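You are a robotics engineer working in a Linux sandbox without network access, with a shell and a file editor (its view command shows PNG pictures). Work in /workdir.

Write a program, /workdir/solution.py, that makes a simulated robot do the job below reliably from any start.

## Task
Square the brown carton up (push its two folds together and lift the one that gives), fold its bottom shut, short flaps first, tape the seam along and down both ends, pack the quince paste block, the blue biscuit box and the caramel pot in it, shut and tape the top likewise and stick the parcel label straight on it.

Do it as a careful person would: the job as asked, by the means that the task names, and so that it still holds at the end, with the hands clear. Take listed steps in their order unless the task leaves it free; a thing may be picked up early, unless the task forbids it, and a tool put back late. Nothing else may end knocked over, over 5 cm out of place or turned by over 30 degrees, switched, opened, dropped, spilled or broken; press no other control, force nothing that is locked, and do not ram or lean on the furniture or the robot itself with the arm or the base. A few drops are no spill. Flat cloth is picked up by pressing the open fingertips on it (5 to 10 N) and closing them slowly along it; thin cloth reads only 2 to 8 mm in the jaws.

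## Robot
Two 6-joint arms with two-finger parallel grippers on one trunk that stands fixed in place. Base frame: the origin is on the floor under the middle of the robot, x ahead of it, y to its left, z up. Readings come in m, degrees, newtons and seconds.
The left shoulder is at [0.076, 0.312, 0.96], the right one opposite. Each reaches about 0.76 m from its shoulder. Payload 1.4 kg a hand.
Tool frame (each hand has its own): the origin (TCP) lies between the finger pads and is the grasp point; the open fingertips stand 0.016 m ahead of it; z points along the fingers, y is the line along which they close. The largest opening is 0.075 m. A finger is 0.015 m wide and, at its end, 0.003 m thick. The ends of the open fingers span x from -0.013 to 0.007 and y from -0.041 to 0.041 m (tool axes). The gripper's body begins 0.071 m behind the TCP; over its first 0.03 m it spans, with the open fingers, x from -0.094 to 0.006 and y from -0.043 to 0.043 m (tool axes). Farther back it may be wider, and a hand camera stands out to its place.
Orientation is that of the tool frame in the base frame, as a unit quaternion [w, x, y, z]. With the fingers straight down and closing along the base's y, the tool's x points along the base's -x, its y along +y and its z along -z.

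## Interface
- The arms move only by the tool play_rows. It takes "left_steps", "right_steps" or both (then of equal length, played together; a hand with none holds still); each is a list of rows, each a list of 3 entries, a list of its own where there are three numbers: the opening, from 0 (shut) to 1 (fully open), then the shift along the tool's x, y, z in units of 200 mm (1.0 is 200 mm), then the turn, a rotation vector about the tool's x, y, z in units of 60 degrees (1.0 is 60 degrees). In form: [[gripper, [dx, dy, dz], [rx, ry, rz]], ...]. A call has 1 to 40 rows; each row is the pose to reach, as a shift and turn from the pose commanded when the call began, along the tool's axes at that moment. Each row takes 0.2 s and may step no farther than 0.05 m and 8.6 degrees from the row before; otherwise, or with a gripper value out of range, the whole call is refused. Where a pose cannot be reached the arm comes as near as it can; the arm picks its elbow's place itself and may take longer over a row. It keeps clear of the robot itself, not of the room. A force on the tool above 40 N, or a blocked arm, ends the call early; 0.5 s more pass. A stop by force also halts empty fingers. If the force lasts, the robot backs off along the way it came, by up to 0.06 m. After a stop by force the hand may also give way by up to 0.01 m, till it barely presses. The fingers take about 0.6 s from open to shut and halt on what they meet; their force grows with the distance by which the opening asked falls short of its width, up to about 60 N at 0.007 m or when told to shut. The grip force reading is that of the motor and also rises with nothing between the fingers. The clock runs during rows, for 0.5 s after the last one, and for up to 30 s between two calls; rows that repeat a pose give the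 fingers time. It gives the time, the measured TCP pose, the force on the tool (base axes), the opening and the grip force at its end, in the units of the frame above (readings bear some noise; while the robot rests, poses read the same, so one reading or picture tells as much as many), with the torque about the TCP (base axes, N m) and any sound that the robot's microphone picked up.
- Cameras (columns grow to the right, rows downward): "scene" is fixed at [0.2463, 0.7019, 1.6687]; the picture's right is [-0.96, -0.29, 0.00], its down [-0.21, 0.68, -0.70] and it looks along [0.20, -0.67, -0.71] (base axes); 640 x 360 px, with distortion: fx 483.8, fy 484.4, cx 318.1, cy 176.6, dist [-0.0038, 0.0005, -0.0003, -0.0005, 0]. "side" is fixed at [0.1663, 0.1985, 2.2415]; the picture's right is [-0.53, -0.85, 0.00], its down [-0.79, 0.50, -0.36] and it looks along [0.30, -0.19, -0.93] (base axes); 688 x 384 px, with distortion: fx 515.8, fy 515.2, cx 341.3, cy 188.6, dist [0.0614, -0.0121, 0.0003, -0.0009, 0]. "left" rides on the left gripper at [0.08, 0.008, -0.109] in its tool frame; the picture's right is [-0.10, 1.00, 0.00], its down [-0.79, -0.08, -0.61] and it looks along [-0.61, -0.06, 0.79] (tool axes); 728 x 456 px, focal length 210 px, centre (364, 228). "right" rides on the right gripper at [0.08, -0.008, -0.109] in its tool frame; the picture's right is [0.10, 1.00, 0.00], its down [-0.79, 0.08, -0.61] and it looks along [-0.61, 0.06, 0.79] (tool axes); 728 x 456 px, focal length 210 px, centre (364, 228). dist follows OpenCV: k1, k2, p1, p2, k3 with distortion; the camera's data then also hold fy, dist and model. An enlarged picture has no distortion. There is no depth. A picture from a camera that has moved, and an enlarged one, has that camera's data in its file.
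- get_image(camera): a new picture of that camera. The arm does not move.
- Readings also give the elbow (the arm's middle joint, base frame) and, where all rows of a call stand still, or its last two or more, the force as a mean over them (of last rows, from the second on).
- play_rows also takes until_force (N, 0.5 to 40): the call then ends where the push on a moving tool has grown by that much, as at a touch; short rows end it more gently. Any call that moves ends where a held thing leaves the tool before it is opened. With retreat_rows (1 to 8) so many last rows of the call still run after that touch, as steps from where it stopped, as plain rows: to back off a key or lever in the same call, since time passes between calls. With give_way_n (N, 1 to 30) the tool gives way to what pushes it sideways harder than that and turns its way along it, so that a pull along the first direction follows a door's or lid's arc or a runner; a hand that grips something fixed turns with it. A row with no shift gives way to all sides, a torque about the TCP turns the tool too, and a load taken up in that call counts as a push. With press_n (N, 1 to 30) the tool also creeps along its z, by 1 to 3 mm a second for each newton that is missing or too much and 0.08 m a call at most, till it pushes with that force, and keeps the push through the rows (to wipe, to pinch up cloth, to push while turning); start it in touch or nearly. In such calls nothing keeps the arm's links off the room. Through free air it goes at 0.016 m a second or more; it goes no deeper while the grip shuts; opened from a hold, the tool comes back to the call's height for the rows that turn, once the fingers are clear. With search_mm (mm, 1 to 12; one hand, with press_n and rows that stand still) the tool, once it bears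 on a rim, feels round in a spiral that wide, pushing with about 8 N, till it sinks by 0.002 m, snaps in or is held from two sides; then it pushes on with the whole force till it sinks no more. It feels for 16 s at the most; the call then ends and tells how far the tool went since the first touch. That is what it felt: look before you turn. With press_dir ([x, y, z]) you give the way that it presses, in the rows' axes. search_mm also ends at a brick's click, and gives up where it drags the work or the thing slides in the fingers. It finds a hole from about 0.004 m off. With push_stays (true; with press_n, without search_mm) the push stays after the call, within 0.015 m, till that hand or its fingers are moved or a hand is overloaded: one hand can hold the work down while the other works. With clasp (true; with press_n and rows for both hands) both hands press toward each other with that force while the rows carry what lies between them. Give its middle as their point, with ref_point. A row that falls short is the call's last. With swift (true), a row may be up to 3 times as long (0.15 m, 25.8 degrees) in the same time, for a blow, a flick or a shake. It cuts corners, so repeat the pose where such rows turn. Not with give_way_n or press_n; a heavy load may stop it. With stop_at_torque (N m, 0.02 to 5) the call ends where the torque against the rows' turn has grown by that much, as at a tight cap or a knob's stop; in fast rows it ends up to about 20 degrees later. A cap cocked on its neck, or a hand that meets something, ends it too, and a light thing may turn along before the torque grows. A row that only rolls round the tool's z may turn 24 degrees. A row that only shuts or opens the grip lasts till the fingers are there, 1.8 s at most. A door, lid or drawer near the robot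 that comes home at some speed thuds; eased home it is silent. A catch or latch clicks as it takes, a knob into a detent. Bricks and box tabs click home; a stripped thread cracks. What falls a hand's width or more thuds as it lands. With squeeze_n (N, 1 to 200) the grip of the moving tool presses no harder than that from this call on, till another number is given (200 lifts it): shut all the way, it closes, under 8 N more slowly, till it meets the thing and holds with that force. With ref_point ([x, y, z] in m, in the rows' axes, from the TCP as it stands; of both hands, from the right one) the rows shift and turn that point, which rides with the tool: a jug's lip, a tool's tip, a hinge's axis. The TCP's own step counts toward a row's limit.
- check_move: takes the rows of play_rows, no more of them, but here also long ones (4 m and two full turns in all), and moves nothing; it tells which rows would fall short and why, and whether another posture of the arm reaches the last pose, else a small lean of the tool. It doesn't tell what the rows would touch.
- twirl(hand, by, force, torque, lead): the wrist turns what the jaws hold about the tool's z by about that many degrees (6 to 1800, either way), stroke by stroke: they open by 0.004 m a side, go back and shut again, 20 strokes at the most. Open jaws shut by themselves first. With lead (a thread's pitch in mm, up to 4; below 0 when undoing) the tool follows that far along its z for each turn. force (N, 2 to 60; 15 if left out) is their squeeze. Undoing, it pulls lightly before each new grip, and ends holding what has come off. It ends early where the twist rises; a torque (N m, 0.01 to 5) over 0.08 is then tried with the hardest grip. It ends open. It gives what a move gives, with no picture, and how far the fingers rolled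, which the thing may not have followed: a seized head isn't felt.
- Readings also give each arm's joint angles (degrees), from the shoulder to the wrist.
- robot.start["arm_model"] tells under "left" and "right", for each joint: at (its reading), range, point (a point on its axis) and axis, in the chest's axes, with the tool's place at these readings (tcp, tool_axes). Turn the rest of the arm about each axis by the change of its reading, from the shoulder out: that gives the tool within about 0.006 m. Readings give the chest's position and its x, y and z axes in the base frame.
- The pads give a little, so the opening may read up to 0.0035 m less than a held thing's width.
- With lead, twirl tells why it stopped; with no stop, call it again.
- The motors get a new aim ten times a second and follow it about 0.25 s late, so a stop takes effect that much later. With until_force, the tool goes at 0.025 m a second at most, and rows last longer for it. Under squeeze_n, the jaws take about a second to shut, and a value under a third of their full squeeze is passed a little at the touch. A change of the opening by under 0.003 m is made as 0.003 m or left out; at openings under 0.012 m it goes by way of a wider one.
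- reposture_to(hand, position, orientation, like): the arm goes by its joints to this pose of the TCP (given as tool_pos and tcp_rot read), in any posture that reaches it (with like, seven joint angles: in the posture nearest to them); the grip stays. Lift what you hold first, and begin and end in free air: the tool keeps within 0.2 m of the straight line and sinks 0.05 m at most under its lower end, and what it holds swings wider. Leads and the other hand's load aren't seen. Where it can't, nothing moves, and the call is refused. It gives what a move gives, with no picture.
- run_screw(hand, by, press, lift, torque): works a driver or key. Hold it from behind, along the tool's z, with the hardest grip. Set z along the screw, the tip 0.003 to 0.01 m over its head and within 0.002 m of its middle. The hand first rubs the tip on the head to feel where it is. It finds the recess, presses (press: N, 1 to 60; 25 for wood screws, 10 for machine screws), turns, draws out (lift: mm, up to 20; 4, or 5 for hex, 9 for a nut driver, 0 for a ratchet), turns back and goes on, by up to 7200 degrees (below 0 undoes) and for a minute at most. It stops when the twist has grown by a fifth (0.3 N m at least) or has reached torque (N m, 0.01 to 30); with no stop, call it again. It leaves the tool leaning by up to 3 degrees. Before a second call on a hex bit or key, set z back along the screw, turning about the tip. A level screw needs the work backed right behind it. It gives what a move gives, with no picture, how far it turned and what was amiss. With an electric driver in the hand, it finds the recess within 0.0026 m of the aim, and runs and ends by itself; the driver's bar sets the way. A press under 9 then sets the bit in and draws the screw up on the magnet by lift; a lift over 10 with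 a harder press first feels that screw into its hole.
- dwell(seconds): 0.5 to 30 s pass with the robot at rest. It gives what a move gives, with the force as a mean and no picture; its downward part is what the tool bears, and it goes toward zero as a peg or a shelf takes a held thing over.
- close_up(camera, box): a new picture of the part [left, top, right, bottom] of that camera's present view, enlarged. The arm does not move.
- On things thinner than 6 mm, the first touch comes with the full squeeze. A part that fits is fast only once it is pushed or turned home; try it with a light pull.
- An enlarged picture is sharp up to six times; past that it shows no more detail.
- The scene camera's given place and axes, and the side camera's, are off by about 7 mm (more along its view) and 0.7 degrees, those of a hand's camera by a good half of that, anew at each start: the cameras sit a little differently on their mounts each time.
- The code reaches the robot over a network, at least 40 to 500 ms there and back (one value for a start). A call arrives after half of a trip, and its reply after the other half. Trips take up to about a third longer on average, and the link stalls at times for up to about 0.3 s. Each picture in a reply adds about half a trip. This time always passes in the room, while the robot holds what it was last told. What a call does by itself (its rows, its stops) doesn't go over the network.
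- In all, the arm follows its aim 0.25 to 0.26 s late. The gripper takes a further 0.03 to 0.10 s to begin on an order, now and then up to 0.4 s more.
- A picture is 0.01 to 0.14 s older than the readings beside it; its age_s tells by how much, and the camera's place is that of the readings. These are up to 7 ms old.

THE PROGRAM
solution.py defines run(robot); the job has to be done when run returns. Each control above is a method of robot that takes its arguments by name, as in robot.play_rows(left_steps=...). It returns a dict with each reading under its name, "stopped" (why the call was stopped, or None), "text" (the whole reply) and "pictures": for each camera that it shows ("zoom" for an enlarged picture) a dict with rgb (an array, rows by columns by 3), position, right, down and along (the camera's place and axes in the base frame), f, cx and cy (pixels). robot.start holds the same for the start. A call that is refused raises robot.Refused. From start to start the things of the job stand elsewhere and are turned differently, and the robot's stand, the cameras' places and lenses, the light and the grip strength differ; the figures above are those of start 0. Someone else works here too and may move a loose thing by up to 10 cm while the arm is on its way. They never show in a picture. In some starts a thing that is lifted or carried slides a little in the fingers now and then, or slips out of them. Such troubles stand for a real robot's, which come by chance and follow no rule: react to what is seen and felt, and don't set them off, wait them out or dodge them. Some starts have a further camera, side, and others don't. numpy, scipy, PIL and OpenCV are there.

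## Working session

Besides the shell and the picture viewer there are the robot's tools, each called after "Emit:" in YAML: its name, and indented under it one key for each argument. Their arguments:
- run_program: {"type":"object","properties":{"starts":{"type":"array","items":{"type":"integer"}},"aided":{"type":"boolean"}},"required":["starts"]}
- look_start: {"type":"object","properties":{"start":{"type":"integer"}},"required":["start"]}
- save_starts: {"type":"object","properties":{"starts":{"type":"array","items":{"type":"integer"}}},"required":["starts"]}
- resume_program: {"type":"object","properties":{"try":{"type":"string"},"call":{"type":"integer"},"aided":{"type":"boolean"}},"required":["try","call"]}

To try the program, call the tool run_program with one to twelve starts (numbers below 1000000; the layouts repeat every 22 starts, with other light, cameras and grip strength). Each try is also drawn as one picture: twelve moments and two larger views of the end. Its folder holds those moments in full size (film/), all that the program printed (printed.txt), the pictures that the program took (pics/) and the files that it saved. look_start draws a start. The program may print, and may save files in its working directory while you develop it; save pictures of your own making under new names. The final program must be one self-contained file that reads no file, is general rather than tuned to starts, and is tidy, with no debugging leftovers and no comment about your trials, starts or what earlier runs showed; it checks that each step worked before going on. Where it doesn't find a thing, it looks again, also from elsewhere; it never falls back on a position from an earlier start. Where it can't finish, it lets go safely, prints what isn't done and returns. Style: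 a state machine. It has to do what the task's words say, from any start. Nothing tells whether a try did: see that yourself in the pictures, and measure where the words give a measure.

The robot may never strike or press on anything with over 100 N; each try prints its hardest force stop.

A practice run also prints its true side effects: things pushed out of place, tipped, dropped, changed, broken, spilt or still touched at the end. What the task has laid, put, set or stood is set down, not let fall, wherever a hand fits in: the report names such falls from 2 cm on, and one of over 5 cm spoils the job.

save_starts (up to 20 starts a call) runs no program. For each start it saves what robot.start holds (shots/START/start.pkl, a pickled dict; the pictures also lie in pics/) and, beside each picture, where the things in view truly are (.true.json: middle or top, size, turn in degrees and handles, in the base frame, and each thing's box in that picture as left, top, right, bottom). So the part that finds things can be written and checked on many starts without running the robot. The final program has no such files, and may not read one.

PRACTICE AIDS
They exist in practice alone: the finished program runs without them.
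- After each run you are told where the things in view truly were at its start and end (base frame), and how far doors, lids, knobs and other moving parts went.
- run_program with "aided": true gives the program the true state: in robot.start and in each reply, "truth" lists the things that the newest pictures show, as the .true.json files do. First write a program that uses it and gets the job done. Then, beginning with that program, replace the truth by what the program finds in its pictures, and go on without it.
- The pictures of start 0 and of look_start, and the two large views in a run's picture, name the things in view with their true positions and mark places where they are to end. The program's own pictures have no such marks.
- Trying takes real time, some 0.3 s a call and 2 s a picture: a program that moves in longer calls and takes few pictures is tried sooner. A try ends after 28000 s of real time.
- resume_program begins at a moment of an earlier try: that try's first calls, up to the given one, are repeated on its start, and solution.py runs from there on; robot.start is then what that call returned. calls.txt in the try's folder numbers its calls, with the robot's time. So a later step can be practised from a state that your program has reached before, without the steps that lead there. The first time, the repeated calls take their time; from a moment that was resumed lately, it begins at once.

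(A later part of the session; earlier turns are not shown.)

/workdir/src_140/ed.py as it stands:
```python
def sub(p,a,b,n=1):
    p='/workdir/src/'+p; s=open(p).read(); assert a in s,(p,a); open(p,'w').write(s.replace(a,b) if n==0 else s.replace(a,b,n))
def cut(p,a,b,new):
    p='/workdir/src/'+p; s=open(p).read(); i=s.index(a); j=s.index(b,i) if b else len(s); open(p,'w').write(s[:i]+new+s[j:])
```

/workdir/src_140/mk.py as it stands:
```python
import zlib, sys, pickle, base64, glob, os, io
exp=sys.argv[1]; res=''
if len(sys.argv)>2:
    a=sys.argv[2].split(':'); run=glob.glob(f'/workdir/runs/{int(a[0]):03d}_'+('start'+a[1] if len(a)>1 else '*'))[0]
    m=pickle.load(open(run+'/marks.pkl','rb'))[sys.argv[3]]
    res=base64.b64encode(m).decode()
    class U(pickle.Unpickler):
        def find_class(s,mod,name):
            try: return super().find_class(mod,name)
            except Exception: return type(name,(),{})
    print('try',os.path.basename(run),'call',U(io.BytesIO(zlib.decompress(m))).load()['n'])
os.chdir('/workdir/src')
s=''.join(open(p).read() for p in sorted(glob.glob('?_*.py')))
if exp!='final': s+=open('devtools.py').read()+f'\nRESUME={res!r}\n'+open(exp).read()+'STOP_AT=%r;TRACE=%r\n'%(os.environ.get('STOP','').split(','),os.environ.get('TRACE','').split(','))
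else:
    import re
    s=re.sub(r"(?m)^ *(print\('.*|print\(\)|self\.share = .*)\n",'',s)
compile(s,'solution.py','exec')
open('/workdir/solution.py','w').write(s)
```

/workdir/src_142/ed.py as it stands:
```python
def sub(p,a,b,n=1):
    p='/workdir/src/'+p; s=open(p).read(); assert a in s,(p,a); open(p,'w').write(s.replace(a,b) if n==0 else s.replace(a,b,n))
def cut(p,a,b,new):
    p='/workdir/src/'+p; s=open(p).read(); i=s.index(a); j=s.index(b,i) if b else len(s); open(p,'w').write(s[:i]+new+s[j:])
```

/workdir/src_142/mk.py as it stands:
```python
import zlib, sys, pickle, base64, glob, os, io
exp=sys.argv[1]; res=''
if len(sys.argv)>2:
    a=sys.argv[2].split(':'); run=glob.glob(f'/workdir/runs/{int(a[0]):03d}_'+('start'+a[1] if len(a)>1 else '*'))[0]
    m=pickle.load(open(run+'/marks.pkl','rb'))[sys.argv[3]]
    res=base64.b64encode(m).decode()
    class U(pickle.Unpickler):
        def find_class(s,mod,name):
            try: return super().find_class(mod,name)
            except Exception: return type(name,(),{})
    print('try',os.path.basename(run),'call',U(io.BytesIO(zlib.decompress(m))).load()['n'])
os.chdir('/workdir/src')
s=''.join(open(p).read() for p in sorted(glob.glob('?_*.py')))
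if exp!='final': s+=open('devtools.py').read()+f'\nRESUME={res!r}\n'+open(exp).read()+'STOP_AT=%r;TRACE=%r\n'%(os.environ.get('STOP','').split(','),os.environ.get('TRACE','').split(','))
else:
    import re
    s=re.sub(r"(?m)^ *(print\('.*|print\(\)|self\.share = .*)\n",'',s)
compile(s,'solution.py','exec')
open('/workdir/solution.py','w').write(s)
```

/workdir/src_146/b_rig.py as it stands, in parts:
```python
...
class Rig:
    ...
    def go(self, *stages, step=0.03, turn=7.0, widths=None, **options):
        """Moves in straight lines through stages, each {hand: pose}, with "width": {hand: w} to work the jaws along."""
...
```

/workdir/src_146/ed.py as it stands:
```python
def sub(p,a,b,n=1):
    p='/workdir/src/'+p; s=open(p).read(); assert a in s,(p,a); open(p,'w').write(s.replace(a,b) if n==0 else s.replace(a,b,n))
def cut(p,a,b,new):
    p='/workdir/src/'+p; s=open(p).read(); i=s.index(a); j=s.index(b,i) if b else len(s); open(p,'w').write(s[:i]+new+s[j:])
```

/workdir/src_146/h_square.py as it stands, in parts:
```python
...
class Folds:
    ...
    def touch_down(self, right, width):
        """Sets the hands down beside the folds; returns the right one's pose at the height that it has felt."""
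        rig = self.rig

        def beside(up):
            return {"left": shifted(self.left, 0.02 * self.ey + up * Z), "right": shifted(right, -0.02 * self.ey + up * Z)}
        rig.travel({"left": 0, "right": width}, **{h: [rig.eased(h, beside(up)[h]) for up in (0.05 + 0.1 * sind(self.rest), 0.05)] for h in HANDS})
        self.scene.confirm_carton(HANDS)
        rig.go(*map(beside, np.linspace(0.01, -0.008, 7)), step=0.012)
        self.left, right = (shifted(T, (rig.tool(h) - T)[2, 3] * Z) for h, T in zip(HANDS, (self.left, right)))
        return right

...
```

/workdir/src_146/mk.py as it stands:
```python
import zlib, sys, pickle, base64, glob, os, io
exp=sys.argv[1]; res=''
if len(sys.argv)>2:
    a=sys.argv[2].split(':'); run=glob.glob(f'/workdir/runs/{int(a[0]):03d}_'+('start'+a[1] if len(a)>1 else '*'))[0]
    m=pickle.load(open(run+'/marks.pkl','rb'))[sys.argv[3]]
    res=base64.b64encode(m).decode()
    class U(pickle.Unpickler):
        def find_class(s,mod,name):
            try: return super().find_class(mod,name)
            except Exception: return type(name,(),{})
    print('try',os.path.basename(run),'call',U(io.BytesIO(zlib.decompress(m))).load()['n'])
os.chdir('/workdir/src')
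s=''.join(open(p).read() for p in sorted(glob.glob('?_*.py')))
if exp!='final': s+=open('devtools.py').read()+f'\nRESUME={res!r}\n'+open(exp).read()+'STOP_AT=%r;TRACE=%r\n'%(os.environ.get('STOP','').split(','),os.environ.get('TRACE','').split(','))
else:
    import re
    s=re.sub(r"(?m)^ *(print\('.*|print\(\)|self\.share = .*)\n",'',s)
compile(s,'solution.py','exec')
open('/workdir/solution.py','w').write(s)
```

```bash
cd /workdir/src; cat b_rig.py
```

```text
# ================================================================ moving the arms


class Rig:
    """Both arms, moved by the poses that the hands truly have in the base frame."""

    def __init__(self, robot):
        self.robot, self.now, self.heard = robot, {}, []
        self.note(robot.start)
        self.cameras = list(robot.start["pictures"])
        self.offset = {h: np.zeros(6) for h in HANDS}           # true joint angles less their readings
        self.shift = {h: np.zeros(3) for h in HANDS}            # true places of the arms' feet less the given ones
        self.mount = {c: np.eye(4) for c in self.cameras}       # corrections of the cameras' places
        self.sent = {h: self.read_pose(h) for h in HANDS}       # the commanded pose, as the robot has it
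        self.cmd = dict(self.sent)                              # the same, as a true pose
        self.width = {h: min(0.075, self.opening(h)) for h in HANDS}
        self.load = {h: None for h in HANDS}
        self.astray = set(HANDS)
        self.table_tones = {c: [] for c in self.cameras}

    # ---- readings

    def note(self, reply):
        self.now.update({k: v for k, v in reply.items() if k != "pictures"})
        self.heard += re.findall(r"rip|snap|thud", " ".join(re.findall(r"heard.*", reply["text"])))
        return reply

    def joints(self, hand):
        return np.delete(self.now[hand + "_joint angles"], 2)

    def opening(self, hand):
        return self.now[hand + "_opening"]

    def read_pose(self, hand):
        return pose(self.now[hand + "_tool_pos"], forward(hand, self.joints(hand))[:3, :3])

    def hand_at(self, hand, true_angles):
        points, _, T = chain(hand, true_angles)
        arm, shift = points[3] - points[1], self.shift[hand]
        return shifted(T, shift - np.interp(norm(arm), STRETCHED, FADING) * (shift @ unit(arm)) * unit(arm))

    def true_pose(self, hand, q):
        return self.hand_at(hand, q + self.offset[hand] + sag(hand, q))

    def tool(self, hand):
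        """Where the hand truly is."""
        q = self.joints(hand)
        strain = np.clip(inverse(hand, self.sent[hand]) - q, -30, 30)
        return self.true_pose(hand, q - strain * GEAR_GIVE / MOTOR_GIVE)

    # ---- from true poses to commands

    def motors(self, hand, T):
        q = inverse(hand, T, self.shift[hand])
        return q - self.offset[hand] - sag(hand, q)

    def room(self, hand, T):
        """Degrees left to the nearest joint limit."""
        q = self.motors(hand, T)
        return float(np.minimum(q - LIMITS[:, 0], LIMITS[:, 1] - q).min())

    def eased(self, hand, T, point=TIP, margin=3.0):
        """The reachable pose that has the point where T has it and is turned least from T."""
        if self.room(hand, T) >= margin:
            return T
        low, high, goal = LIMITS[:, 0] + margin, LIMITS[:, 1] - margin, apply(T, point)
        start = np.clip(self.motors(hand, T), low + 0.1, high - 0.1)
        error = self.offset[hand] + sag(hand, start)

        def misfit(q):
            S = self.hand_at(hand, q + error)
            return np.r_[3000 * (apply(S, point) - goal), 40 * (S - T)[:3, :3].ravel()]
        return self.true_pose(hand, least_squares(misfit, start, bounds=(low, high), xtol=1e-4, ftol=1e-5).x)

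    def comfort(self, hand, *poses):
        """The least room at these poses; below three degrees it falls with the turn that makes a pose reachable."""
        return min(max(self.room(hand, T), 3 - 3 * angle_between(T, self.eased(hand, T))) for T in poses)

    def order(self, hand, T, force=None, point=TIP, margin=3.0):
        """The command that makes the soft arm rest at T, bearing its load, while its point pushes with this force."""
        T = self.eased(hand, T, point, margin)
        loads = [l for l in (self.load[hand], None if force is None else (force, point)) if l is not None]
        if not loads:
            return T
        q = self.motors(hand, T)
        bend = (MOTOR_GIVE + GEAR_GIVE) * sum(levers(hand, q + self.offset[hand], p) @ f for f, p in loads)
        q = q + bend / max(1, abs(bend[1:4].sum()) / MOST_BEND)
        return self.true_pose(hand, np.clip(q, LIMITS[:, 0] + 1, LIMITS[:, 1] - 1))

    def command(self, hand, T):
        return forward(hand, self.motors(hand, self.eased(hand, T, margin=0.5)))

    # ---- moves

    def play(self, paths, widths=None, carrying=False, **options):
        """Plays a list of poses for each hand, one a row; a stop, a shortfall or the loss of what is carried is trouble."""
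        count = max(len(p) for p in paths.values())
        plan = []
        for i in range(count):
            row = {}
            for h, path in paths.items():
                T = path[min(i, len(path) - 1)]
                w = (widths or {}).get(h, self.width[h])
                row[h] = (T, self.command(h, T), w if np.isscalar(w) else w[min(i, len(w) - 1)])
            plan.append(row)
        while plan:
            plan = self.within_steps(plan)
            part = plan[:40]
            rows = {h + "_steps": [self.row(h, *row[h][1:]) for row in part] for h in part[0]}
            reply = self.note(self.robot.play_rows(**rows, **options))
            stop = reply["stopped"]
            short = [h for h in HANDS if any(k.startswith(h + " hand out of reach") for k in reply)]
            last = re.search(r"(?:stopped in|arm can:) row (\d+)", reply["text"])
            done = min(int(last.group(1)), len(part)) if last else len(part)
            idle = {h: (self.cmd[h], self.sent[h], self.width[h]) for h in HANDS if h not in part[0]}
            for h, reached in part[done - 1].items():
                self.cmd[h], self.sent[h], self.width[h] = reached
            for h in HANDS if stop else short:      # a stop takes the force off both hands, also off one that stood still
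                self.sent[h], self.cmd[h] = self.read_pose(h), self.true_pose(h, self.joints(h))
                self.astray.add(h)
            if short:
                raise Trouble(f"the {short[0]} hand can't get there")
            if stop and (carrying or "left the tool" not in stop):
                raise Trouble(stop)
            plan = [{**idle, **row} for row in plan[done - 1:]] if stop else plan[done:]

    def within_steps(self, plan):
        """Adds rows where a step would be too long."""
        at, out = {h: (self.cmd[h], self.sent[h]) for h in plan[0]}, []
        for row in plan:
            n = self.steps({h: at[h][1] for h in row}, {h: row[h][1] for h in row}, 0.049, 8.4)
            out += [{h: (blend(at[h][0], T, k / n), blend(at[h][1], S, k / n), w) for h, (T, S, w) in row.items()} for k in range(1, n)]
            out.append(row)
            at = row
        return out

    def row(self, hand, S, width):
        D = inv(self.sent[hand]) @ S
        return [float(np.clip(width / 0.075, 0, 1)), (D[:3, 3] / 0.2).tolist(), (rotvec(D[:3, :3]) / 60).tolist()]

    @staticmethod
    def steps(at, to, step, turn):
        return max(1, math.ceil(max(max(norm(to[h][:3, 3] - at[h][:3, 3]) / step, angle_between(at[h], to[h]) / turn) for h in to)))

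    def go(self, *stages, step=0.03, turn=7.0, widths=None, **options):
        """Moves in straight lines through stages, each {hand: pose}, with "width": {hand: w} to work the jaws along."""
        hands = [h for h in HANDS if any(h in stage for stage in stages)]
        at, width = {h: self.cmd[h] for h in hands}, {h: (widths or {}).get(h, self.width[h]) for h in hands}
        paths, jaws = {h: [] for h in hands}, {h: [] for h in hands}
        for stage in stages:
            to = {h: stage.get(h, at[h]) for h in hands}
            n = self.steps(at, to, step, turn)
            for h in hands:
                w = stage.get("width", {}).get(h, width[h])
                paths[h] += [blend(at[h], to[h], k / n) for k in range(1, n + 1)]
                jaws[h] += list(np.linspace(width[h], w, n + 1)[1:])
                width[h] = w
            at = to
        self.play(paths, jaws, **options)

    def move(self, hand, *poses, width=None, **options):
        self.go(*({hand: T} for T in poses), widths=None if width is None else {hand: width}, **options)

    def swing(self, hand, targets, step=0.04, turn=7.5):
        """Rows that go by the joints from the commanded pose through the targets."""
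        path, a = [], self.motors(hand, self.cmd[hand])
        for B in targets:
            b, share = self.motors(hand, self.eased(hand, B, margin=0.5)), np.linspace(0, 1, 21)
            fine = [self.true_pose(hand, a + (b - a) * s) for s in share]
            cost = np.cumsum([0] + [max(norm(P[:3, 3] - Q[:3, 3]) / step, angle_between(P, Q) / turn) for P, Q in zip(fine, fine[1:])])
            marks = np.linspace(0, cost[-1], max(1, math.ceil(cost[-1])) + 1)[1:]
            path += [self.true_pose(hand, a + (b - a) * s) for s in np.interp(marks, cost, share)]
            a = b
        return path

    def travel(self, widths=None, carrying=False, **ways):
        """Moves the named hands through free air, by their joints, to a pose or through a list of them."""
        for h in self.astray & set(ways):
            self.sync(h)
        self.play({h: self.swing(h, w if isinstance(w, list) else [w]) for h, w in ways.items()}, widths, carrying)

    def sync(self, hand):
        """An absolute move to where the hand is meant to be, after which the commanded pose is known again."""
        q = np.clip(self.motors(hand, self.cmd[hand]), LIMITS[:, 0] + 2, LIMITS[:, 1] - 2)
        S = forward(hand, q)
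        x, y, z, w = Rotation.from_matrix(S[:3, :3]).as_quat()
        try:
            self.note(self.robot.reposture_to(hand=hand, position=S[:3, 3].tolist(), orientation=[w, x, y, z], like=np.insert(q, 2, 0).tolist()))
        except self.robot.Refused:
            return
        self.sent[hand], self.cmd[hand] = S, self.true_pose(hand, q)
        self.astray.discard(hand)

    def settle(self, point=TIP, within=0.002, **goals):
        """Adds to the command what the joints' friction has left undone."""
        for _ in range(3):
            off = {h: apply(T, point) - apply(self.tool(h), point) for h, T in goals.items()}
            stage = {h: shifted(self.cmd[h], d) for h, d in off.items() if within < norm(d) < 0.025}
            if not stage:
                break
            self.go(stage)

    def jaws(self, squeeze=None, rows=2, **widths):
        self.play({h: [self.cmd[h]] * rows for h in widths}, widths, **({"squeeze_n": squeeze} if squeeze else {}))

    def wait(self, seconds):
        self.note(self.robot.dwell(seconds=seconds))

    # ---- pictures

    def view(self, reply, camera, name):
        view = View(reply["pictures"][name], camera)
        if camera in HANDS:
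            view.joints = self.joints(camera)
            view.seat = inv(forward(camera, view.joints)) @ view.T
        view.T = (self.tool(camera) if camera in HANDS else np.eye(4)) @ self.mount[camera] @ view.seat
        if name == camera and len(self.table_tones[camera]) < 9:
            self.table_tones[camera].append(table_tone(view.rgb))
        view.colours = colours_of(view.rgb, np.median(self.table_tones[camera], axis=0))
        return view

    def look(self, camera):
        return self.view(self.note(self.robot.get_image(camera=camera)), camera, camera)

    def zoom(self, whole, point, radius):
        """An enlarged picture of the part of a view that shows a ball."""
        height, width = whole.colours.shape
        half = min(0.5, radius / norm(point - whole.T[:3, 3]) * whole.f[1] / height) * vec(width, height)
        middle = np.clip(whole.project(point), half, vec(width, height) - half)
        reply = self.robot.close_up(camera=whole.camera, box=[*(middle - half).tolist(), *(middle + half).tolist()])
        return self.view(self.note(reply), whole.camera, "zoom")
```

```bash
cd /workdir/runs; grep -n -B6 -A6 "passed its limit" 140_start176/log.txt | cut -c1-250 | head -50; grep -l "passed its limit" 1[0-9][0-9]_*/printed.txt; sed -n 75,125p 146_start199/calls.txt | paste - - - - -
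```

```text
8-   tube (526,-188,9,1) e (4,-1,-0,-1) tilt0 a0.98
9-MARK drag82 t100
10-   confirm (-6,-1,0) 0.87 (-1,-1,0) 0.88
11-   tube (479,-117,3,2) e (4,-1,-0,-0) tilt0 a0.97
12-MARK square92 t118
13-   confirm (-1,1,0) 0.85 (-1,1,0) 0.85
14:   [98 play_rows] stopped in row 8 (left hand): the force on the tool passed its limit at 40 N (the readings are from after the stop)
15-
16-   at trouble L p(470,78,756) e(-0,-0,-0) 0.0d F(0,0,-0) o0.3 | R p(490,-303,764) e(0,0,-0) 0.0d F(-2,1,0) o9.9
17- T: sq2.0  p(471,-42,814) x(1.00,0.05,0.00) y(-0.05,1.00,0.00)
18:square: stopped in row 8 (left hand): the force on the tool passed its limit at 40 N (the readings are from after the stop); the commanded pose is now the measured one
19-   tube (478,-118,2,2) e (4,-1,-0,-0) tilt0 a0.97
20-MARK square112 t147
21-   confirm (-1,1,0) 0.82 (-1,1,0) 0.82
22-   flat 354.7
23-   gave 3.7
24-   lifted 44
113_start100/printed.txt
113_start106/printed.txt
113_start110/printed.txt
115_start106/printed.txt
116_start110/printed.txt
146_start199/printed.txt
75 113.3 s reposture_to	76 114.5 s play_rows	77 119.3 s play_rows	78 121.6 s play_rows	79 122.6 s reposture_to
80 123.8 s play_rows	81 128.7 s play_rows	82 130.7 s play_rows	83 131.9 s play_rows	84 132.2 s close_up
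85 132.7 s get_image	86 133.2 s get_image	87 136.3 s play_rows	88 136.6 s close_up	89 137.1 s get_image
90 137.7 s get_image	91 140.7 s play_rows	92 142.8 s play_rows	93 144.7 s dwell	94 145.7 s reposture_to
95 146.9 s play_rows	96 151.8 s play_rows	97 154.0 s play_rows	98 155.1 s reposture_to	99 156.3 s play_rows
100 161.2 s play_rows	101 163.2 s play_rows	102 164.2 s play_rows	103 164.6 s close_up	104 165.1 s get_image
105 165.5 s get_image	106 168.7 s play_rows	107 169.1 s close_up	108 169.8 s get_image	109 170.2 s get_image
110 173.2 s play_rows	111 175.8 s play_rows	112 179.4 s play_rows	113 181.9 s play_rows	114 185.0 s play_rows
115 188.5 s play_rows	116 190.5 s play_rows	117 192.3 s play_rows	118 194.9 s play_rows	119 198.0 s play_rows
120 218.8 s dwell	121 223.8 s play_rows	122 226.3 s play_rows	123 226.7 s close_up	124 227.2 s get_image
125 227.7 s get_image				
```

```bash
cd /workdir/src; cat > /tmp/e.py <<'E'
from ed import *
sub('h_square.py','rig.go(*map(beside, np.linspace(0.01, -0.008, 7)), step=0.012)','rig.go(*map(beside, np.linspace(0.013, -0.008, 15)), step=0.012)')
E
PYTHONPATH=. python3 /tmp/e.py; grep -n "raise Trouble" ?_*.py | cut -c1-170
```

```text
b_rig.py:123:                raise Trouble(f"the {short[0]} hand can't get there")
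b_rig.py:125:                raise Trouble(stop)
e_survey.py:88:        raise Trouble("the flat carton is not to be seen")
f_scene.py:71:            raise Trouble(f"the {name} has moved")
f_scene.py:87:            raise Trouble(f"the {name} is not to be seen")
f_scene.py:141:        raise Trouble("the carton is not to be seen")
f_scene.py:154:            raise Trouble("the carton has moved")
g_goods.py:115:            raise Trouble(f"the {name} can't be taken where it is")
g_goods.py:135:    raise Trouble(f"the {name} doesn't stay in its place")
g_goods.py:145:        raise Trouble(f"the {name} is not in the jaws")
g_goods.py:163:        raise Trouble(f"the {name} has slipped out")
g_goods.py:256:        raise Trouble(f"the {name} can't be laid flat")
g_goods.py:293:        raise Trouble(f"the {name} is out of reach")
g_goods.py:322:        raise Trouble(f"the {name} can't be taken where it is")
g_goods.py:342:    raise Trouble("the goods are still in the way")
h_square.py:97:            raise Trouble("the folds don't give")
h_square.py:101:            raise Trouble("the tube doesn't open between the hands")
h_square.py:124:        raise Trouble("the tube doesn't go past square")
h_square.py:179:        raise Trouble("the flap is not in the jaws")
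i_flaps.py:89:        raise Trouble("a short flap doesn't go down")
i_flaps.py:120:        raise Trouble("the long flap is not in the jaws")
i_flaps.py:129:        raise Trouble("the fingers have slid off the long flap")
i_flaps.py:165:        raise Trouble("the flap is not in the jaws")
j_tape.py:92:            raise Trouble("the gun has slipped")
j_tape.py:95:            raise Trouble("the gun has swung in the jaws")
j_tape.py:106:            raise Trouble("the carton has moved")
j_tape.py:123:                raise Trouble("the carton gives way under the roller")
j_tape.py:138:            raise Trouble("the tape doesn't stick")
j_z_gun.py:64:    raise Trouble("the gun is not to be seen")
j_z_gun.py:127:        raise Trouble("the gun has moved")
j_z_gun.py:135:        raise Trouble("the gun is not in the jaws")
j_z_gun.py:179:    raise Trouble("the gun is not back in its place")
k_pack.py:159:        raise Trouble(f"the {name} has slipped out")
k_pack.py:161:        raise Trouble(f"the {name} doesn't go down into the carton")
l_label.py:51:        raise Trouble("the label is out of reach")
l_label.py:76:        raise Trouble("the feeder's lip is in the jaws")
l_label.py:81:        raise Trouble("the label is still on its feeder")
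z_job.py:182:            raise Trouble("the gun is out of reach")
```

```bash
cd /workdir/src; python3 mk.py final; python3 lint.py
```

```text
unused globals []
attrs only stored []
lines 2675 longest 178 over140 25 triple 0
never loaded []
```

Emit:
run_program:
  starts: [198,199,208,209,212,213,214,215,216,217,218,219]

```text
start 198: the program ran to its end; ended at 929 s after 550 calls; force stops 0; side effects: none; picture: runs/148_start198/film.png
truly, at the start (base frame, m): brown carton middle [0.511, -0.118, 0.742], turned -80.0 degrees; quince paste block middle [0.629, 0.25, 0.758], turned 25.0 degrees; brown carton inside top [0.467, -0.125, 0.813], turned -80.0 degrees; blue biscuit box middle [0.497, 0.12, 0.761], turned -5.0 degrees; caramel pot middle [0.458, 0.241, 0.764], turned 73.0 degrees; parcel label middle [0.722, 0.029, 0.815], turned -103.0 degrees; brown carton left bottom flap middle [0.424, -0.097, 0.748], turned to 0.0 degrees (shut 90.0, open 0.0); brown carton front bottom flap middle [0.426, -0.132, 0.742], turned to 0.0 degrees (shut 90.0, open 0.0); brown carton back bottom flap middle [0.449, -0.27, 0.751], turned to 0.0 degrees (shut 90.0, open 0.0); brown carton left wall middle [0.505, -0.083, 0.748], turned to 2.0 degrees (shut 90.0, open 0.0); brown carton right bottom flap middle [0.459, -0.304, 0.744], turned to -0.0 degrees (shut 90.0, open 0.0); brown carton back wall middle [0.534, -0.256, 0.751], turned to 178.0 degrees (shut 90.0, open 0.0); brown carton right wall middle [0.54, -0.291, 0.744], turned to 2.0 degrees (shut 90.0, open 0.0); brown carton left top flap middle [0.586, -0.069, 0.748], turned to 0.0 degrees (shut 90.0, open 0.0); brown carton front top flap middle [0.596, -0.103, 0.742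], turned to 0.0 degrees (shut 90.0, open 0.0); brown carton back top flap middle [0.62, -0.241, 0.751], turned to 0.0 degrees (shut 90.0, open 0.0)
truly, at the end (base frame, m): brown carton middle [0.514, -0.117, 0.792], turned -11.0 degrees; quince paste block middle [0.523, -0.197, 0.806], turned -11.0 degrees; brown carton inside top [0.5, -0.188, 0.748], turned -11.0 degrees; blue biscuit box middle [0.53, -0.196, 0.768], turned 169.0 degrees; caramel pot middle [0.441, -0.18, 0.771], turned -23.0 degrees; parcel label middle [0.506, -0.16, 0.845], turned -100.0 degrees; brown carton left top flap middle [0.43, -0.174, 0.839], turned to 89.9 degrees (shut 90.0, open 0.0); brown carton back top flap middle [0.494, -0.223, 0.843], turned to 90.2 degrees (shut 90.0, open 0.0); brown carton left wall middle [0.395, -0.168, 0.792], turned to 89.8 degrees (shut 90.0, open 0.0); brown carton back wall middle [0.487, -0.258, 0.792], turned to 90.2 degrees (shut 90.0, open 0.0); brown carton front top flap middle [0.507, -0.152, 0.843], turned to 90.3 degrees (shut 90.0, open 0.0); brown carton right top flap middle [0.57, -0.201, 0.839], turned to 89.9 degrees (shut 90.0, open 0.0); brown carton left bottom flap middle [0.43, -0.174, 0.745], turned to 89.7 degrees (shut 90.0, open 0.0); brown carton back bottom flap middle [0.494, -0.223, 0.742], turned to 90.0 degrees (shut 90.0, open 0.0); brown carton right wall middle [0.605, -0.208, 0.792], turned to 89.8 degrees (shut 90.0, open 0.0); brown carton front bottom flap middle [0.507, -0.152, 0.742], turned to 90.0 degrees (shut 90.0, open 0.0)
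truly, parts that move: brown carton left bottom flap turns from 90 (shut) to 0 (open) degrees: 0 at the start, 0 to 117.2 on the way, 89.7 at the end; brown carton front bottom flap turns from 90 (shut) to 0 (open) degrees: 0 at the start, -1.4 to 90.4 on the way, 90 at the end; brown carton back bottom flap turns from 90 (shut) to 0 (open) degrees: 0 at the start, -11.5 to 90.4 on the way, 90 at the end; brown carton left wall turns from 90 (shut) to 0 (open) degrees: 2 at the start, 2 to 135 on the way, 89.8 at the end; brown carton right bottom flap turns from 90 (shut) to 0 (open) degrees: -0 at the start, -0 to 117.2 on the way, 89.7 at the end; brown carton back wall turns from 90 (shut) to 0 (open) degrees: 178 at the start, 45 to 178 on the way, 90.2 at the end; brown carton right wall turns from 90 (shut) to 0 (open) degrees: 2 at the start, 2 to 135 on the way, 89.8 at the end; brown carton left top flap turns from 90 (shut) to 0 (open) degrees: 0 at the start, -77.4 to 117.1 on the way, 89.9 at the end
tape: the carton has moved
The job is done.

start 199: the program ran to its end; ended at 991 s after 499 calls; force stops 0; side effects: none; picture: runs/148_start199/film.png
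truly, at the start (base frame, m): brown carton middle [0.447, -0.064, 0.742], turned -113.0 degrees; quince paste block middle [0.468, 0.321, 0.758], turned 143.0 degrees; brown carton inside top [0.406, -0.047, 0.813], turned -113.0 degrees; blue biscuit box middle [0.396, 0.164, 0.761], turned 11.0 degrees; caramel pot middle [0.505, 0.212, 0.764], turned -101.0 degrees; parcel label middle [0.624, 0.188, 0.815], turned -119.0 degrees; brown carton back bottom flap middle [0.313, -0.159, 0.751], turned to 0.0 degrees (shut 90.0, open 0.0); brown carton right bottom flap middle [0.302, -0.193, 0.744], turned to -0.0 degrees (shut 90.0, open 0.0); brown carton front bottom flap middle [0.368, -0.03, 0.742], turned to 0.0 degrees (shut 90.0, open 0.0); brown carton left bottom flap middle [0.385, 0.0, 0.748], turned to 0.0 degrees (shut 90.0, open 0.0); brown carton back wall middle [0.392, -0.193, 0.751], turned to 178.0 degrees (shut 90.0, open 0.0); brown carton right wall middle [0.378, -0.225, 0.744], turned to 2.0 degrees (shut 90.0, open 0.0); brown carton left wall middle [0.461, -0.032, 0.748], turned to 2.0 degrees (shut 90.0, open 0.0); brown carton back top flap middle [0.471, -0.227, 0.751], turned to 0.0 degrees (shut 90.0, open 0.0); brown carton right top flap middle [0.454, -0.258, 0.744], turned to -0.0 degrees (shut 90.0, open 0.0); label feeder middle [0.647, 0.176, 0.777], turned -119.0 degrees
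truly, at the end (base frame, m): brown carton middle [0.506, -0.106, 0.792], turned -8.0 degrees; quince paste block middle [0.517, -0.18, 0.806], turned -8.0 degrees; parcel label middle [0.502, -0.152, 0.846], turned -98.0 degrees; brown carton left top flap middle [0.426, -0.167, 0.839], turned to 89.9 degrees (shut 90.0, open 0.0); brown carton back top flap middle [0.492, -0.213, 0.843], turned to 90.2 degrees (shut 90.0, open 0.0); brown carton left wall middle [0.391, -0.162, 0.792], turned to 89.4 degrees (shut 90.0, open 0.0); brown carton back wall middle [0.487, -0.248, 0.792], turned to 90.6 degrees (shut 90.0, open 0.0); brown carton front top flap middle [0.501, -0.141, 0.843], turned to 90.2 degrees (shut 90.0, open 0.0); brown carton right top flap middle [0.567, -0.187, 0.839], turned to 89.9 degrees (shut 90.0, open 0.0); brown carton left bottom flap middle [0.426, -0.167, 0.745], turned to 89.7 degrees (shut 90.0, open 0.0); brown carton back bottom flap middle [0.492, -0.213, 0.742], turned to 90.0 degrees (shut 90.0, open 0.0); label feeder middle [0.647, 0.176, 0.777], turned -119.0 degrees; brown carton right wall middle [0.602, -0.192, 0.792], turned to 89.4 degrees (shut 90.0, open 0.0); red tape gun middle [0.532, -0.508, 0.769], turned 8.0 degrees
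truly, parts that move: brown carton back bottom flap turns from 90 (shut) to 0 (open) degrees: 0 at the start, -12.1 to 90.4 on the way, 90 at the end; brown carton right bottom flap turns from 90 (shut) to 0 (open) degrees: -0 at the start, -0 to 117.4 on the way, 89.7 at the end; brown carton front bottom flap turns from 90 (shut) to 0 (open) degrees: 0 at the start, -3 to 90.4 on the way, 90 at the end; brown carton left bottom flap turns from 90 (shut) to 0 (open) degrees: 0 at the start, 0 to 117.8 on the way, 89.7 at the end; brown carton back wall turns from 90 (shut) to 0 (open) degrees: 178 at the start, 45 to 178 on the way, 90.6 at the end; brown carton right wall turns from 90 (shut) to 0 (open) degrees: 2 at the start, 2 to 135 on the way, 89.4 at the end; brown carton left wall turns from 90 (shut) to 0 (open) degrees: 2 at the start, 2 to 135 on the way, 89.4 at the end; brown carton back top flap turns from 90 (shut) to 0 (open) degrees: 0 at the start, -15.2 to 90.4 on the way, 90.2 at the end
The job is done.

start 208: the program ran to its end; ended at 913 s after 557 calls; force stops 0; side effects: none; picture: runs/148_start208/film.png
truly, at the start (base frame, m): brown carton middle [0.455, -0.154, 0.742], turned -81.0 degrees; quince paste block middle [0.459, 0.045, 0.758], turned -88.0 degrees; brown carton inside top [0.411, -0.161, 0.813], turned -81.0 degrees; blue biscuit box middle [0.495, 0.232, 0.761], turned -64.0 degrees; caramel pot middle [0.326, 0.126, 0.764], turned -66.0 degrees; parcel label middle [0.642, 0.044, 0.815], turned -95.0 degrees; brown carton front bottom flap middle [0.37, -0.168, 0.742], turned to 0.0 degrees (shut 90.0, open 0.0); brown carton left bottom flap middle [0.368, -0.133, 0.748], turned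 to 0.0 degrees (shut 90.0, open 0.0); brown carton back bottom flap middle [0.393, -0.306, 0.751], turned to 0.0 degrees (shut 90.0, open 0.0); brown carton left wall middle [0.45, -0.119, 0.748], turned to 2.0 degrees (shut 90.0, open 0.0); brown carton back wall middle [0.478, -0.292, 0.751], turned to 178.0 degrees (shut 90.0, open 0.0); brown carton front top flap middle [0.541, -0.14, 0.742], turned to 0.0 degrees (shut 90.0, open 0.0); brown carton left top flap middle [0.531, -0.106, 0.748], turned to 0.0 degrees (shut 90.0, open 0.0); brown carton back top flap middle [0.563, -0.278, 0.751], turned to 0.0 degrees (shut 90.0, open 0.0); red tape gun middle [0.506, -0.501, 0.769], turned -5.0 degrees
truly, at the end (base frame, m): brown carton middle [0.508, -0.1, 0.792], turned -9.0 degrees; quince paste block middle [0.523, -0.175, 0.806], turned 171.0 degrees; brown carton inside top [0.497, -0.171, 0.748], turned -9.0 degrees; blue biscuit box middle [0.524, -0.179, 0.768], turned 171.0 degrees; caramel pot middle [0.435, -0.165, 0.771], turned -45.0 degrees; parcel label middle [0.502, -0.142, 0.845], turned -99.0 degrees; brown carton left top flap middle [0.427, -0.16, 0.839], turned to 89.9 degrees (shut 90.0, open 0.0); brown carton back top flap middle [0.492, -0.207, 0.843], turned to 90.2 degrees (shut 90.0, open 0.0); brown carton left wall middle [0.392, -0.155, 0.792], turned to 89.6 degrees (shut 90.0, open 0.0); brown carton back wall middle [0.487, -0.242, 0.792], turned to 90.4 degrees (shut 90.0, open 0.0); brown carton front top flap middle [0.503, -0.135, 0.843], turned to 90.2 degrees (shut 90.0, open 0.0); brown carton right top flap middle [0.568, -0.182, 0.839], turned to 89.9 degrees (shut 90.0, open 0.0); brown carton left bottom flap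 middle [0.427, -0.16, 0.745], turned to 89.7 degrees (shut 90.0, open 0.0); brown carton back bottom flap middle [0.492, -0.207, 0.742], turned to 90.0 degrees (shut 90.0, open 0.0); red tape gun middle [0.502, -0.508, 0.769], turned -5.0 degrees; brown carton right wall middle [0.603, -0.188, 0.792], turned to 89.6 degrees (shut 90.0, open 0.0)
truly, parts that move: brown carton front bottom flap turns from 90 (shut) to 0 (open) degrees: 0 at the start, -0.6 to 90.4 on the way, 90 at the end; brown carton left bottom flap turns from 90 (shut) to 0 (open) degrees: 0 at the start, 0 to 117.3 on the way, 89.7 at the end; brown carton back bottom flap turns from 90 (shut) to 0 (open) degrees: 0 at the start, -12.3 to 90.3 on the way, 90 at the end; brown carton left wall turns from 90 (shut) to 0 (open) degrees: 2 at the start, 2 to 135 on the way, 89.6 at the end; brown carton back wall turns from 90 (shut) to 0 (open) degrees: 178 at the start, 45 to 178 on the way, 90.4 at the end; brown carton front top flap turns from 90 (shut) to 0 (open) degrees: 0 at the start, -17.7 to 90.4 on the way, 90.2 at the end; brown carton left top flap turns from 90 (shut) to 0 (open) degrees: 0 at the start, -78.2 to 117.7 on the way, 89.9 at the end; brown carton back top flap turns from 90 (shut) to 0 (open) degrees: 0 at the start, -15 to 90.4 on the way, 90.2 at the end
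The job is done.

start 209: the program ran to its end; ended at 1132 s after 546 calls; force stops 0; side effects: none; picture: runs/148_start209/film.png
truly, at the start (base frame, m): brown carton middle [0.486, -0.162, 0.742], turned -90.0 degrees; quince paste block middle [0.439, 0.041, 0.758], turned -58.0 degrees; brown carton inside top [0.441, -0.161, 0.813], turned -90.0 degrees; blue biscuit box middle [0.517, 0.211, 0.761], turned 54.0 degrees; caramel pot middle [0.538, 0.083, 0.764], turned 161.0 degrees; parcel label middle [0.696, 0.039, 0.815], turned -100.0 degrees; brown carton left bottom flap middle [0.404, -0.126, 0.748], turned to 0.0 degrees (shut 90.0, open 0.0); brown carton front bottom flap middle [0.399, -0.161, 0.742], turned to 0.0 degrees (shut 90.0, open 0.0); brown carton left wall middle [0.486, -0.127, 0.748], turned to 2.0 degrees (shut 90.0, open 0.0); brown carton back bottom flap middle [0.399, -0.301, 0.751], turned to 0.0 degrees (shut 90.0, open 0.0); brown carton back wall middle [0.485, -0.302, 0.751], turned to 178.0 degrees (shut 90.0, open 0.0); brown carton left top flap middle [0.568, -0.127, 0.748], turned to 0.0 degrees (shut 90.0, open 0.0); brown carton front top flap middle [0.572, -0.162, 0.742], turned to 0.0 degrees (shut 90.0, open 0.0); brown carton back top flap middle [0.571, -0.302, 0.751], turned to 0.0 degrees (shut 90.0, open 0.0)
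truly, at the end (base frame, m): brown carton middle [0.486, -0.107, 0.792], turned -9.0 degrees; quince paste block middle [0.494, -0.182, 0.806], turned 171.0 degrees; brown carton inside top [0.476, -0.178, 0.748], turned -9.0 degrees; blue biscuit box middle [0.504, -0.184, 0.768], turned 172.0 degrees; caramel pot middle [0.417, -0.172, 0.771], turned 166.0 degrees; parcel label middle [0.481, -0.15, 0.845], turned -98.0 degrees; brown carton left top flap middle [0.405, -0.168, 0.839], turned to 89.9 degrees (shut 90.0, open 0.0); brown carton back top flap middle [0.471, -0.214, 0.843], turned to 90.2 degrees (shut 90.0, open 0.0); brown carton back wall middle [0.465, -0.249, 0.792], turned to 90.3 degrees (shut 90.0, open 0.0); brown carton left wall middle [0.37, -0.162, 0.792], turned to 89.7 degrees (shut 90.0, open 0.0); brown carton front top flap middle [0.481, -0.142, 0.843], turned to 90.2 degrees (shut 90.0, open 0.0); brown carton right top flap middle [0.546, -0.189, 0.839], turned to 89.9 degrees (shut 90.0, open 0.0); brown carton left bottom flap middle [0.405, -0.168, 0.745], turned to 89.7 degrees (shut 90.0, open 0.0); brown carton back bottom flap middle [0.471, -0.214, 0.742], turned to 90.0 degrees (shut 90.0, open 0.0); brown carton right wall middle [0.581, -0.194, 0.792], turned to 89.7 degrees (shut 90.0, open 0.0); brown carton front bottom flap middle [0.481, -0.142, 0.742], turned to 90.0 degrees (shut 90.0, open 0.0)
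truly, parts that move: brown carton left bottom flap turns from 90 (shut) to 0 (open) degrees: 0 at the start, 0 to 117.3 on the way, 89.7 at the end; brown carton front bottom flap turns from 90 (shut) to 0 (open) degrees: 0 at the start, -1 to 90.4 on the way, 90 at the end; brown carton left wall turns from 90 (shut) to 0 (open) degrees: 2 at the start, 2 to 135 on the way, 89.7 at the end; brown carton back bottom flap turns from 90 (shut) to 0 (open) degrees: 0 at the start, -12.2 to 90.4 on the way, 90 at the end; brown carton back wall turns from 90 (shut) to 0 (open) degrees: 178 at the start, 45 to 178 on the way, 90.3 at the end; brown carton left top flap turns from 90 (shut) to 0 (open) degrees: 0 at the start, -76.4 to 117.9 on the way, 89.9 at the end; brown carton front top flap turns from 90 (shut) to 0 (open) degrees: 0 at the start, -20.7 to 90.4 on the way, 90.2 at the end; brown carton back top flap turns from 90 (shut) to 0 (open) degrees: 0 at the start, -15.6 to 90.4 on the way, 90.2 at the end
The job is done.

start 212: the program ran to its end; ended at 1076 s after 553 calls; force stops 0; side effects: none; picture: runs/148_start212/film.png
truly, at the start (base frame, m): brown carton middle [0.475, -0.18, 0.742], turned -90.0 degrees; quince paste block middle [0.586, 0.156, 0.758], turned 172.0 degrees; brown carton inside top [0.43, -0.18, 0.813], turned -90.0 degrees; blue biscuit box middle [0.396, 0.177, 0.761], turned 178.0 degrees; caramel pot middle [0.63, -0.091, 0.764], turned -176.0 degrees; parcel label middle [0.665, 0.01, 0.815], turned -90.0 degrees; brown carton back bottom flap middle [0.389, -0.32, 0.751], turned to 0.0 degrees (shut 90.0, open 0.0); brown carton front bottom flap middle [0.389, -0.18, 0.742], turned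 to 0.0 degrees (shut 90.0, open 0.0); brown carton left bottom flap middle [0.393, -0.145, 0.748], turned to 0.0 degrees (shut 90.0, open 0.0); brown carton right bottom flap middle [0.392, -0.355, 0.744], turned to -0.0 degrees (shut 90.0, open 0.0); brown carton back wall middle [0.475, -0.32, 0.751], turned to 178.0 degrees (shut 90.0, open 0.0); brown carton left wall middle [0.475, -0.145, 0.748], turned to 2.0 degrees (shut 90.0, open 0.0); brown carton right wall middle [0.475, -0.355, 0.744], turned to 2.0 degrees (shut 90.0, open 0.0); brown carton back top flap middle [0.561, -0.32, 0.751], turned to 0.0 degrees (shut 90.0, open 0.0); brown carton front top flap middle [0.561, -0.18, 0.742], turned to 0.0 degrees (shut 90.0, open 0.0); brown carton left top flap middle [0.557, -0.145, 0.748], turned to 0.0 degrees (shut 90.0, open 0.0)
truly, at the end (base frame, m): brown carton middle [0.514, -0.114, 0.792], turned -11.0 degrees; brown carton inside top [0.5, -0.185, 0.748], turned -11.0 degrees; caramel pot middle [0.431, -0.179, 0.771], turned 84.0 degrees; parcel label middle [0.507, -0.155, 0.845], turned -101.0 degrees; brown carton left top flap middle [0.431, -0.171, 0.839], turned to 89.9 degrees (shut 90.0, open 0.0); brown carton back top flap middle [0.494, -0.22, 0.843], turned to 90.2 degrees (shut 90.0, open 0.0); brown carton left wall middle [0.396, -0.165, 0.792], turned to 89.6 degrees (shut 90.0, open 0.0); brown carton back wall middle [0.488, -0.255, 0.792], turned to 90.4 degrees (shut 90.0, open 0.0); brown carton front top flap middle [0.507, -0.149, 0.843], turned to 90.2 degrees (shut 90.0, open 0.0); brown carton right top flap middle [0.571, -0.198, 0.839], turned to 89.9 degrees (shut 90.0, open 0.0); brown carton left bottom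 flap middle [0.431, -0.171, 0.745], turned to 89.7 degrees (shut 90.0, open 0.0); brown carton back bottom flap middle [0.494, -0.22, 0.742], turned to 90.0 degrees (shut 90.0, open 0.0); brown carton right wall middle [0.606, -0.205, 0.792], turned to 89.6 degrees (shut 90.0, open 0.0); brown carton front bottom flap middle [0.507, -0.149, 0.742], turned to 90.0 degrees (shut 90.0, open 0.0)
truly, parts that move: brown carton back bottom flap turns from 90 (shut) to 0 (open) degrees: 0 at the start, -12.7 to 90.4 on the way, 90 at the end; brown carton front bottom flap turns from 90 (shut) to 0 (open) degrees: 0 at the start, 0 to 90.3 on the way, 90 at the end; brown carton left bottom flap turns from 90 (shut) to 0 (open) degrees: 0 at the start, 0 to 117.3 on the way, 89.7 at the end; brown carton right bottom flap turns from 90 (shut) to 0 (open) degrees: -0 at the start, -0 to 117 on the way, 89.7 at the end; brown carton back wall turns from 90 (shut) to 0 (open) degrees: 178 at the start, 45 to 178 on the way, 90.4 at the end; brown carton left wall turns from 90 (shut) to 0 (open) degrees: 2 at the start, 2 to 135 on the way, 89.6 at the end; brown carton right wall turns from 90 (shut) to 0 (open) degrees: 2 at the start, 2 to 135 on the way, 89.6 at the end; brown carton back top flap turns from 90 (shut) to 0 (open) degrees: 0 at the start, -15.1 to 90.4 on the way, 90.2 at the end
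The job is done.

start 213: the program ran to its end; ended at 1019 s after 536 calls; force stops 0; side effects: none; picture: runs/148_start213/film.png
truly, at the start (base frame, m): brown carton middle [0.504, -0.199, 0.742], turned -91.0 degrees; quince paste block middle [0.656, 0.097, 0.758], turned -137.0 degrees; brown carton inside top [0.459, -0.198, 0.813], turned -91.0 degrees; blue biscuit box middle [0.498, 0.011, 0.761], turned -131.0 degrees; caramel pot middle [0.545, 0.233, 0.764], turned -57.0 degrees; parcel label middle [0.708, -0.081, 0.815], turned -90.0 degrees; brown carton left bottom flap middle [0.422, -0.162, 0.748], turned to 0.0 degrees (shut 90.0, open 0.0); brown carton front bottom flap middle [0.417, -0.197, 0.742], turned to 0.0 degrees (shut 90.0, open 0.0); brown carton left wall middle [0.504, -0.164, 0.748], turned to 2.0 degrees (shut 90.0, open 0.0); brown carton back bottom flap middle [0.414, -0.337, 0.751], turned to 0.0 degrees (shut 90.0, open 0.0); brown carton back wall middle [0.501, -0.339, 0.751], turned to 178.0 degrees (shut 90.0, open 0.0); brown carton left top flap middle [0.587, -0.166, 0.748], turned to 0.0 degrees (shut 90.0, open 0.0); brown carton front top flap middle [0.59, -0.201, 0.742], turned to 0.0 degrees (shut 90.0, open 0.0); brown carton back top flap middle [0.587, -0.341, 0.751], turned to 0.0 degrees (shut 90.0, open 0.0); label feeder middle [0.734, -0.081, 0.777], turned -90.0 degrees; red tape gun middle [0.59, -0.517, 0.769], turned 7.0 degrees
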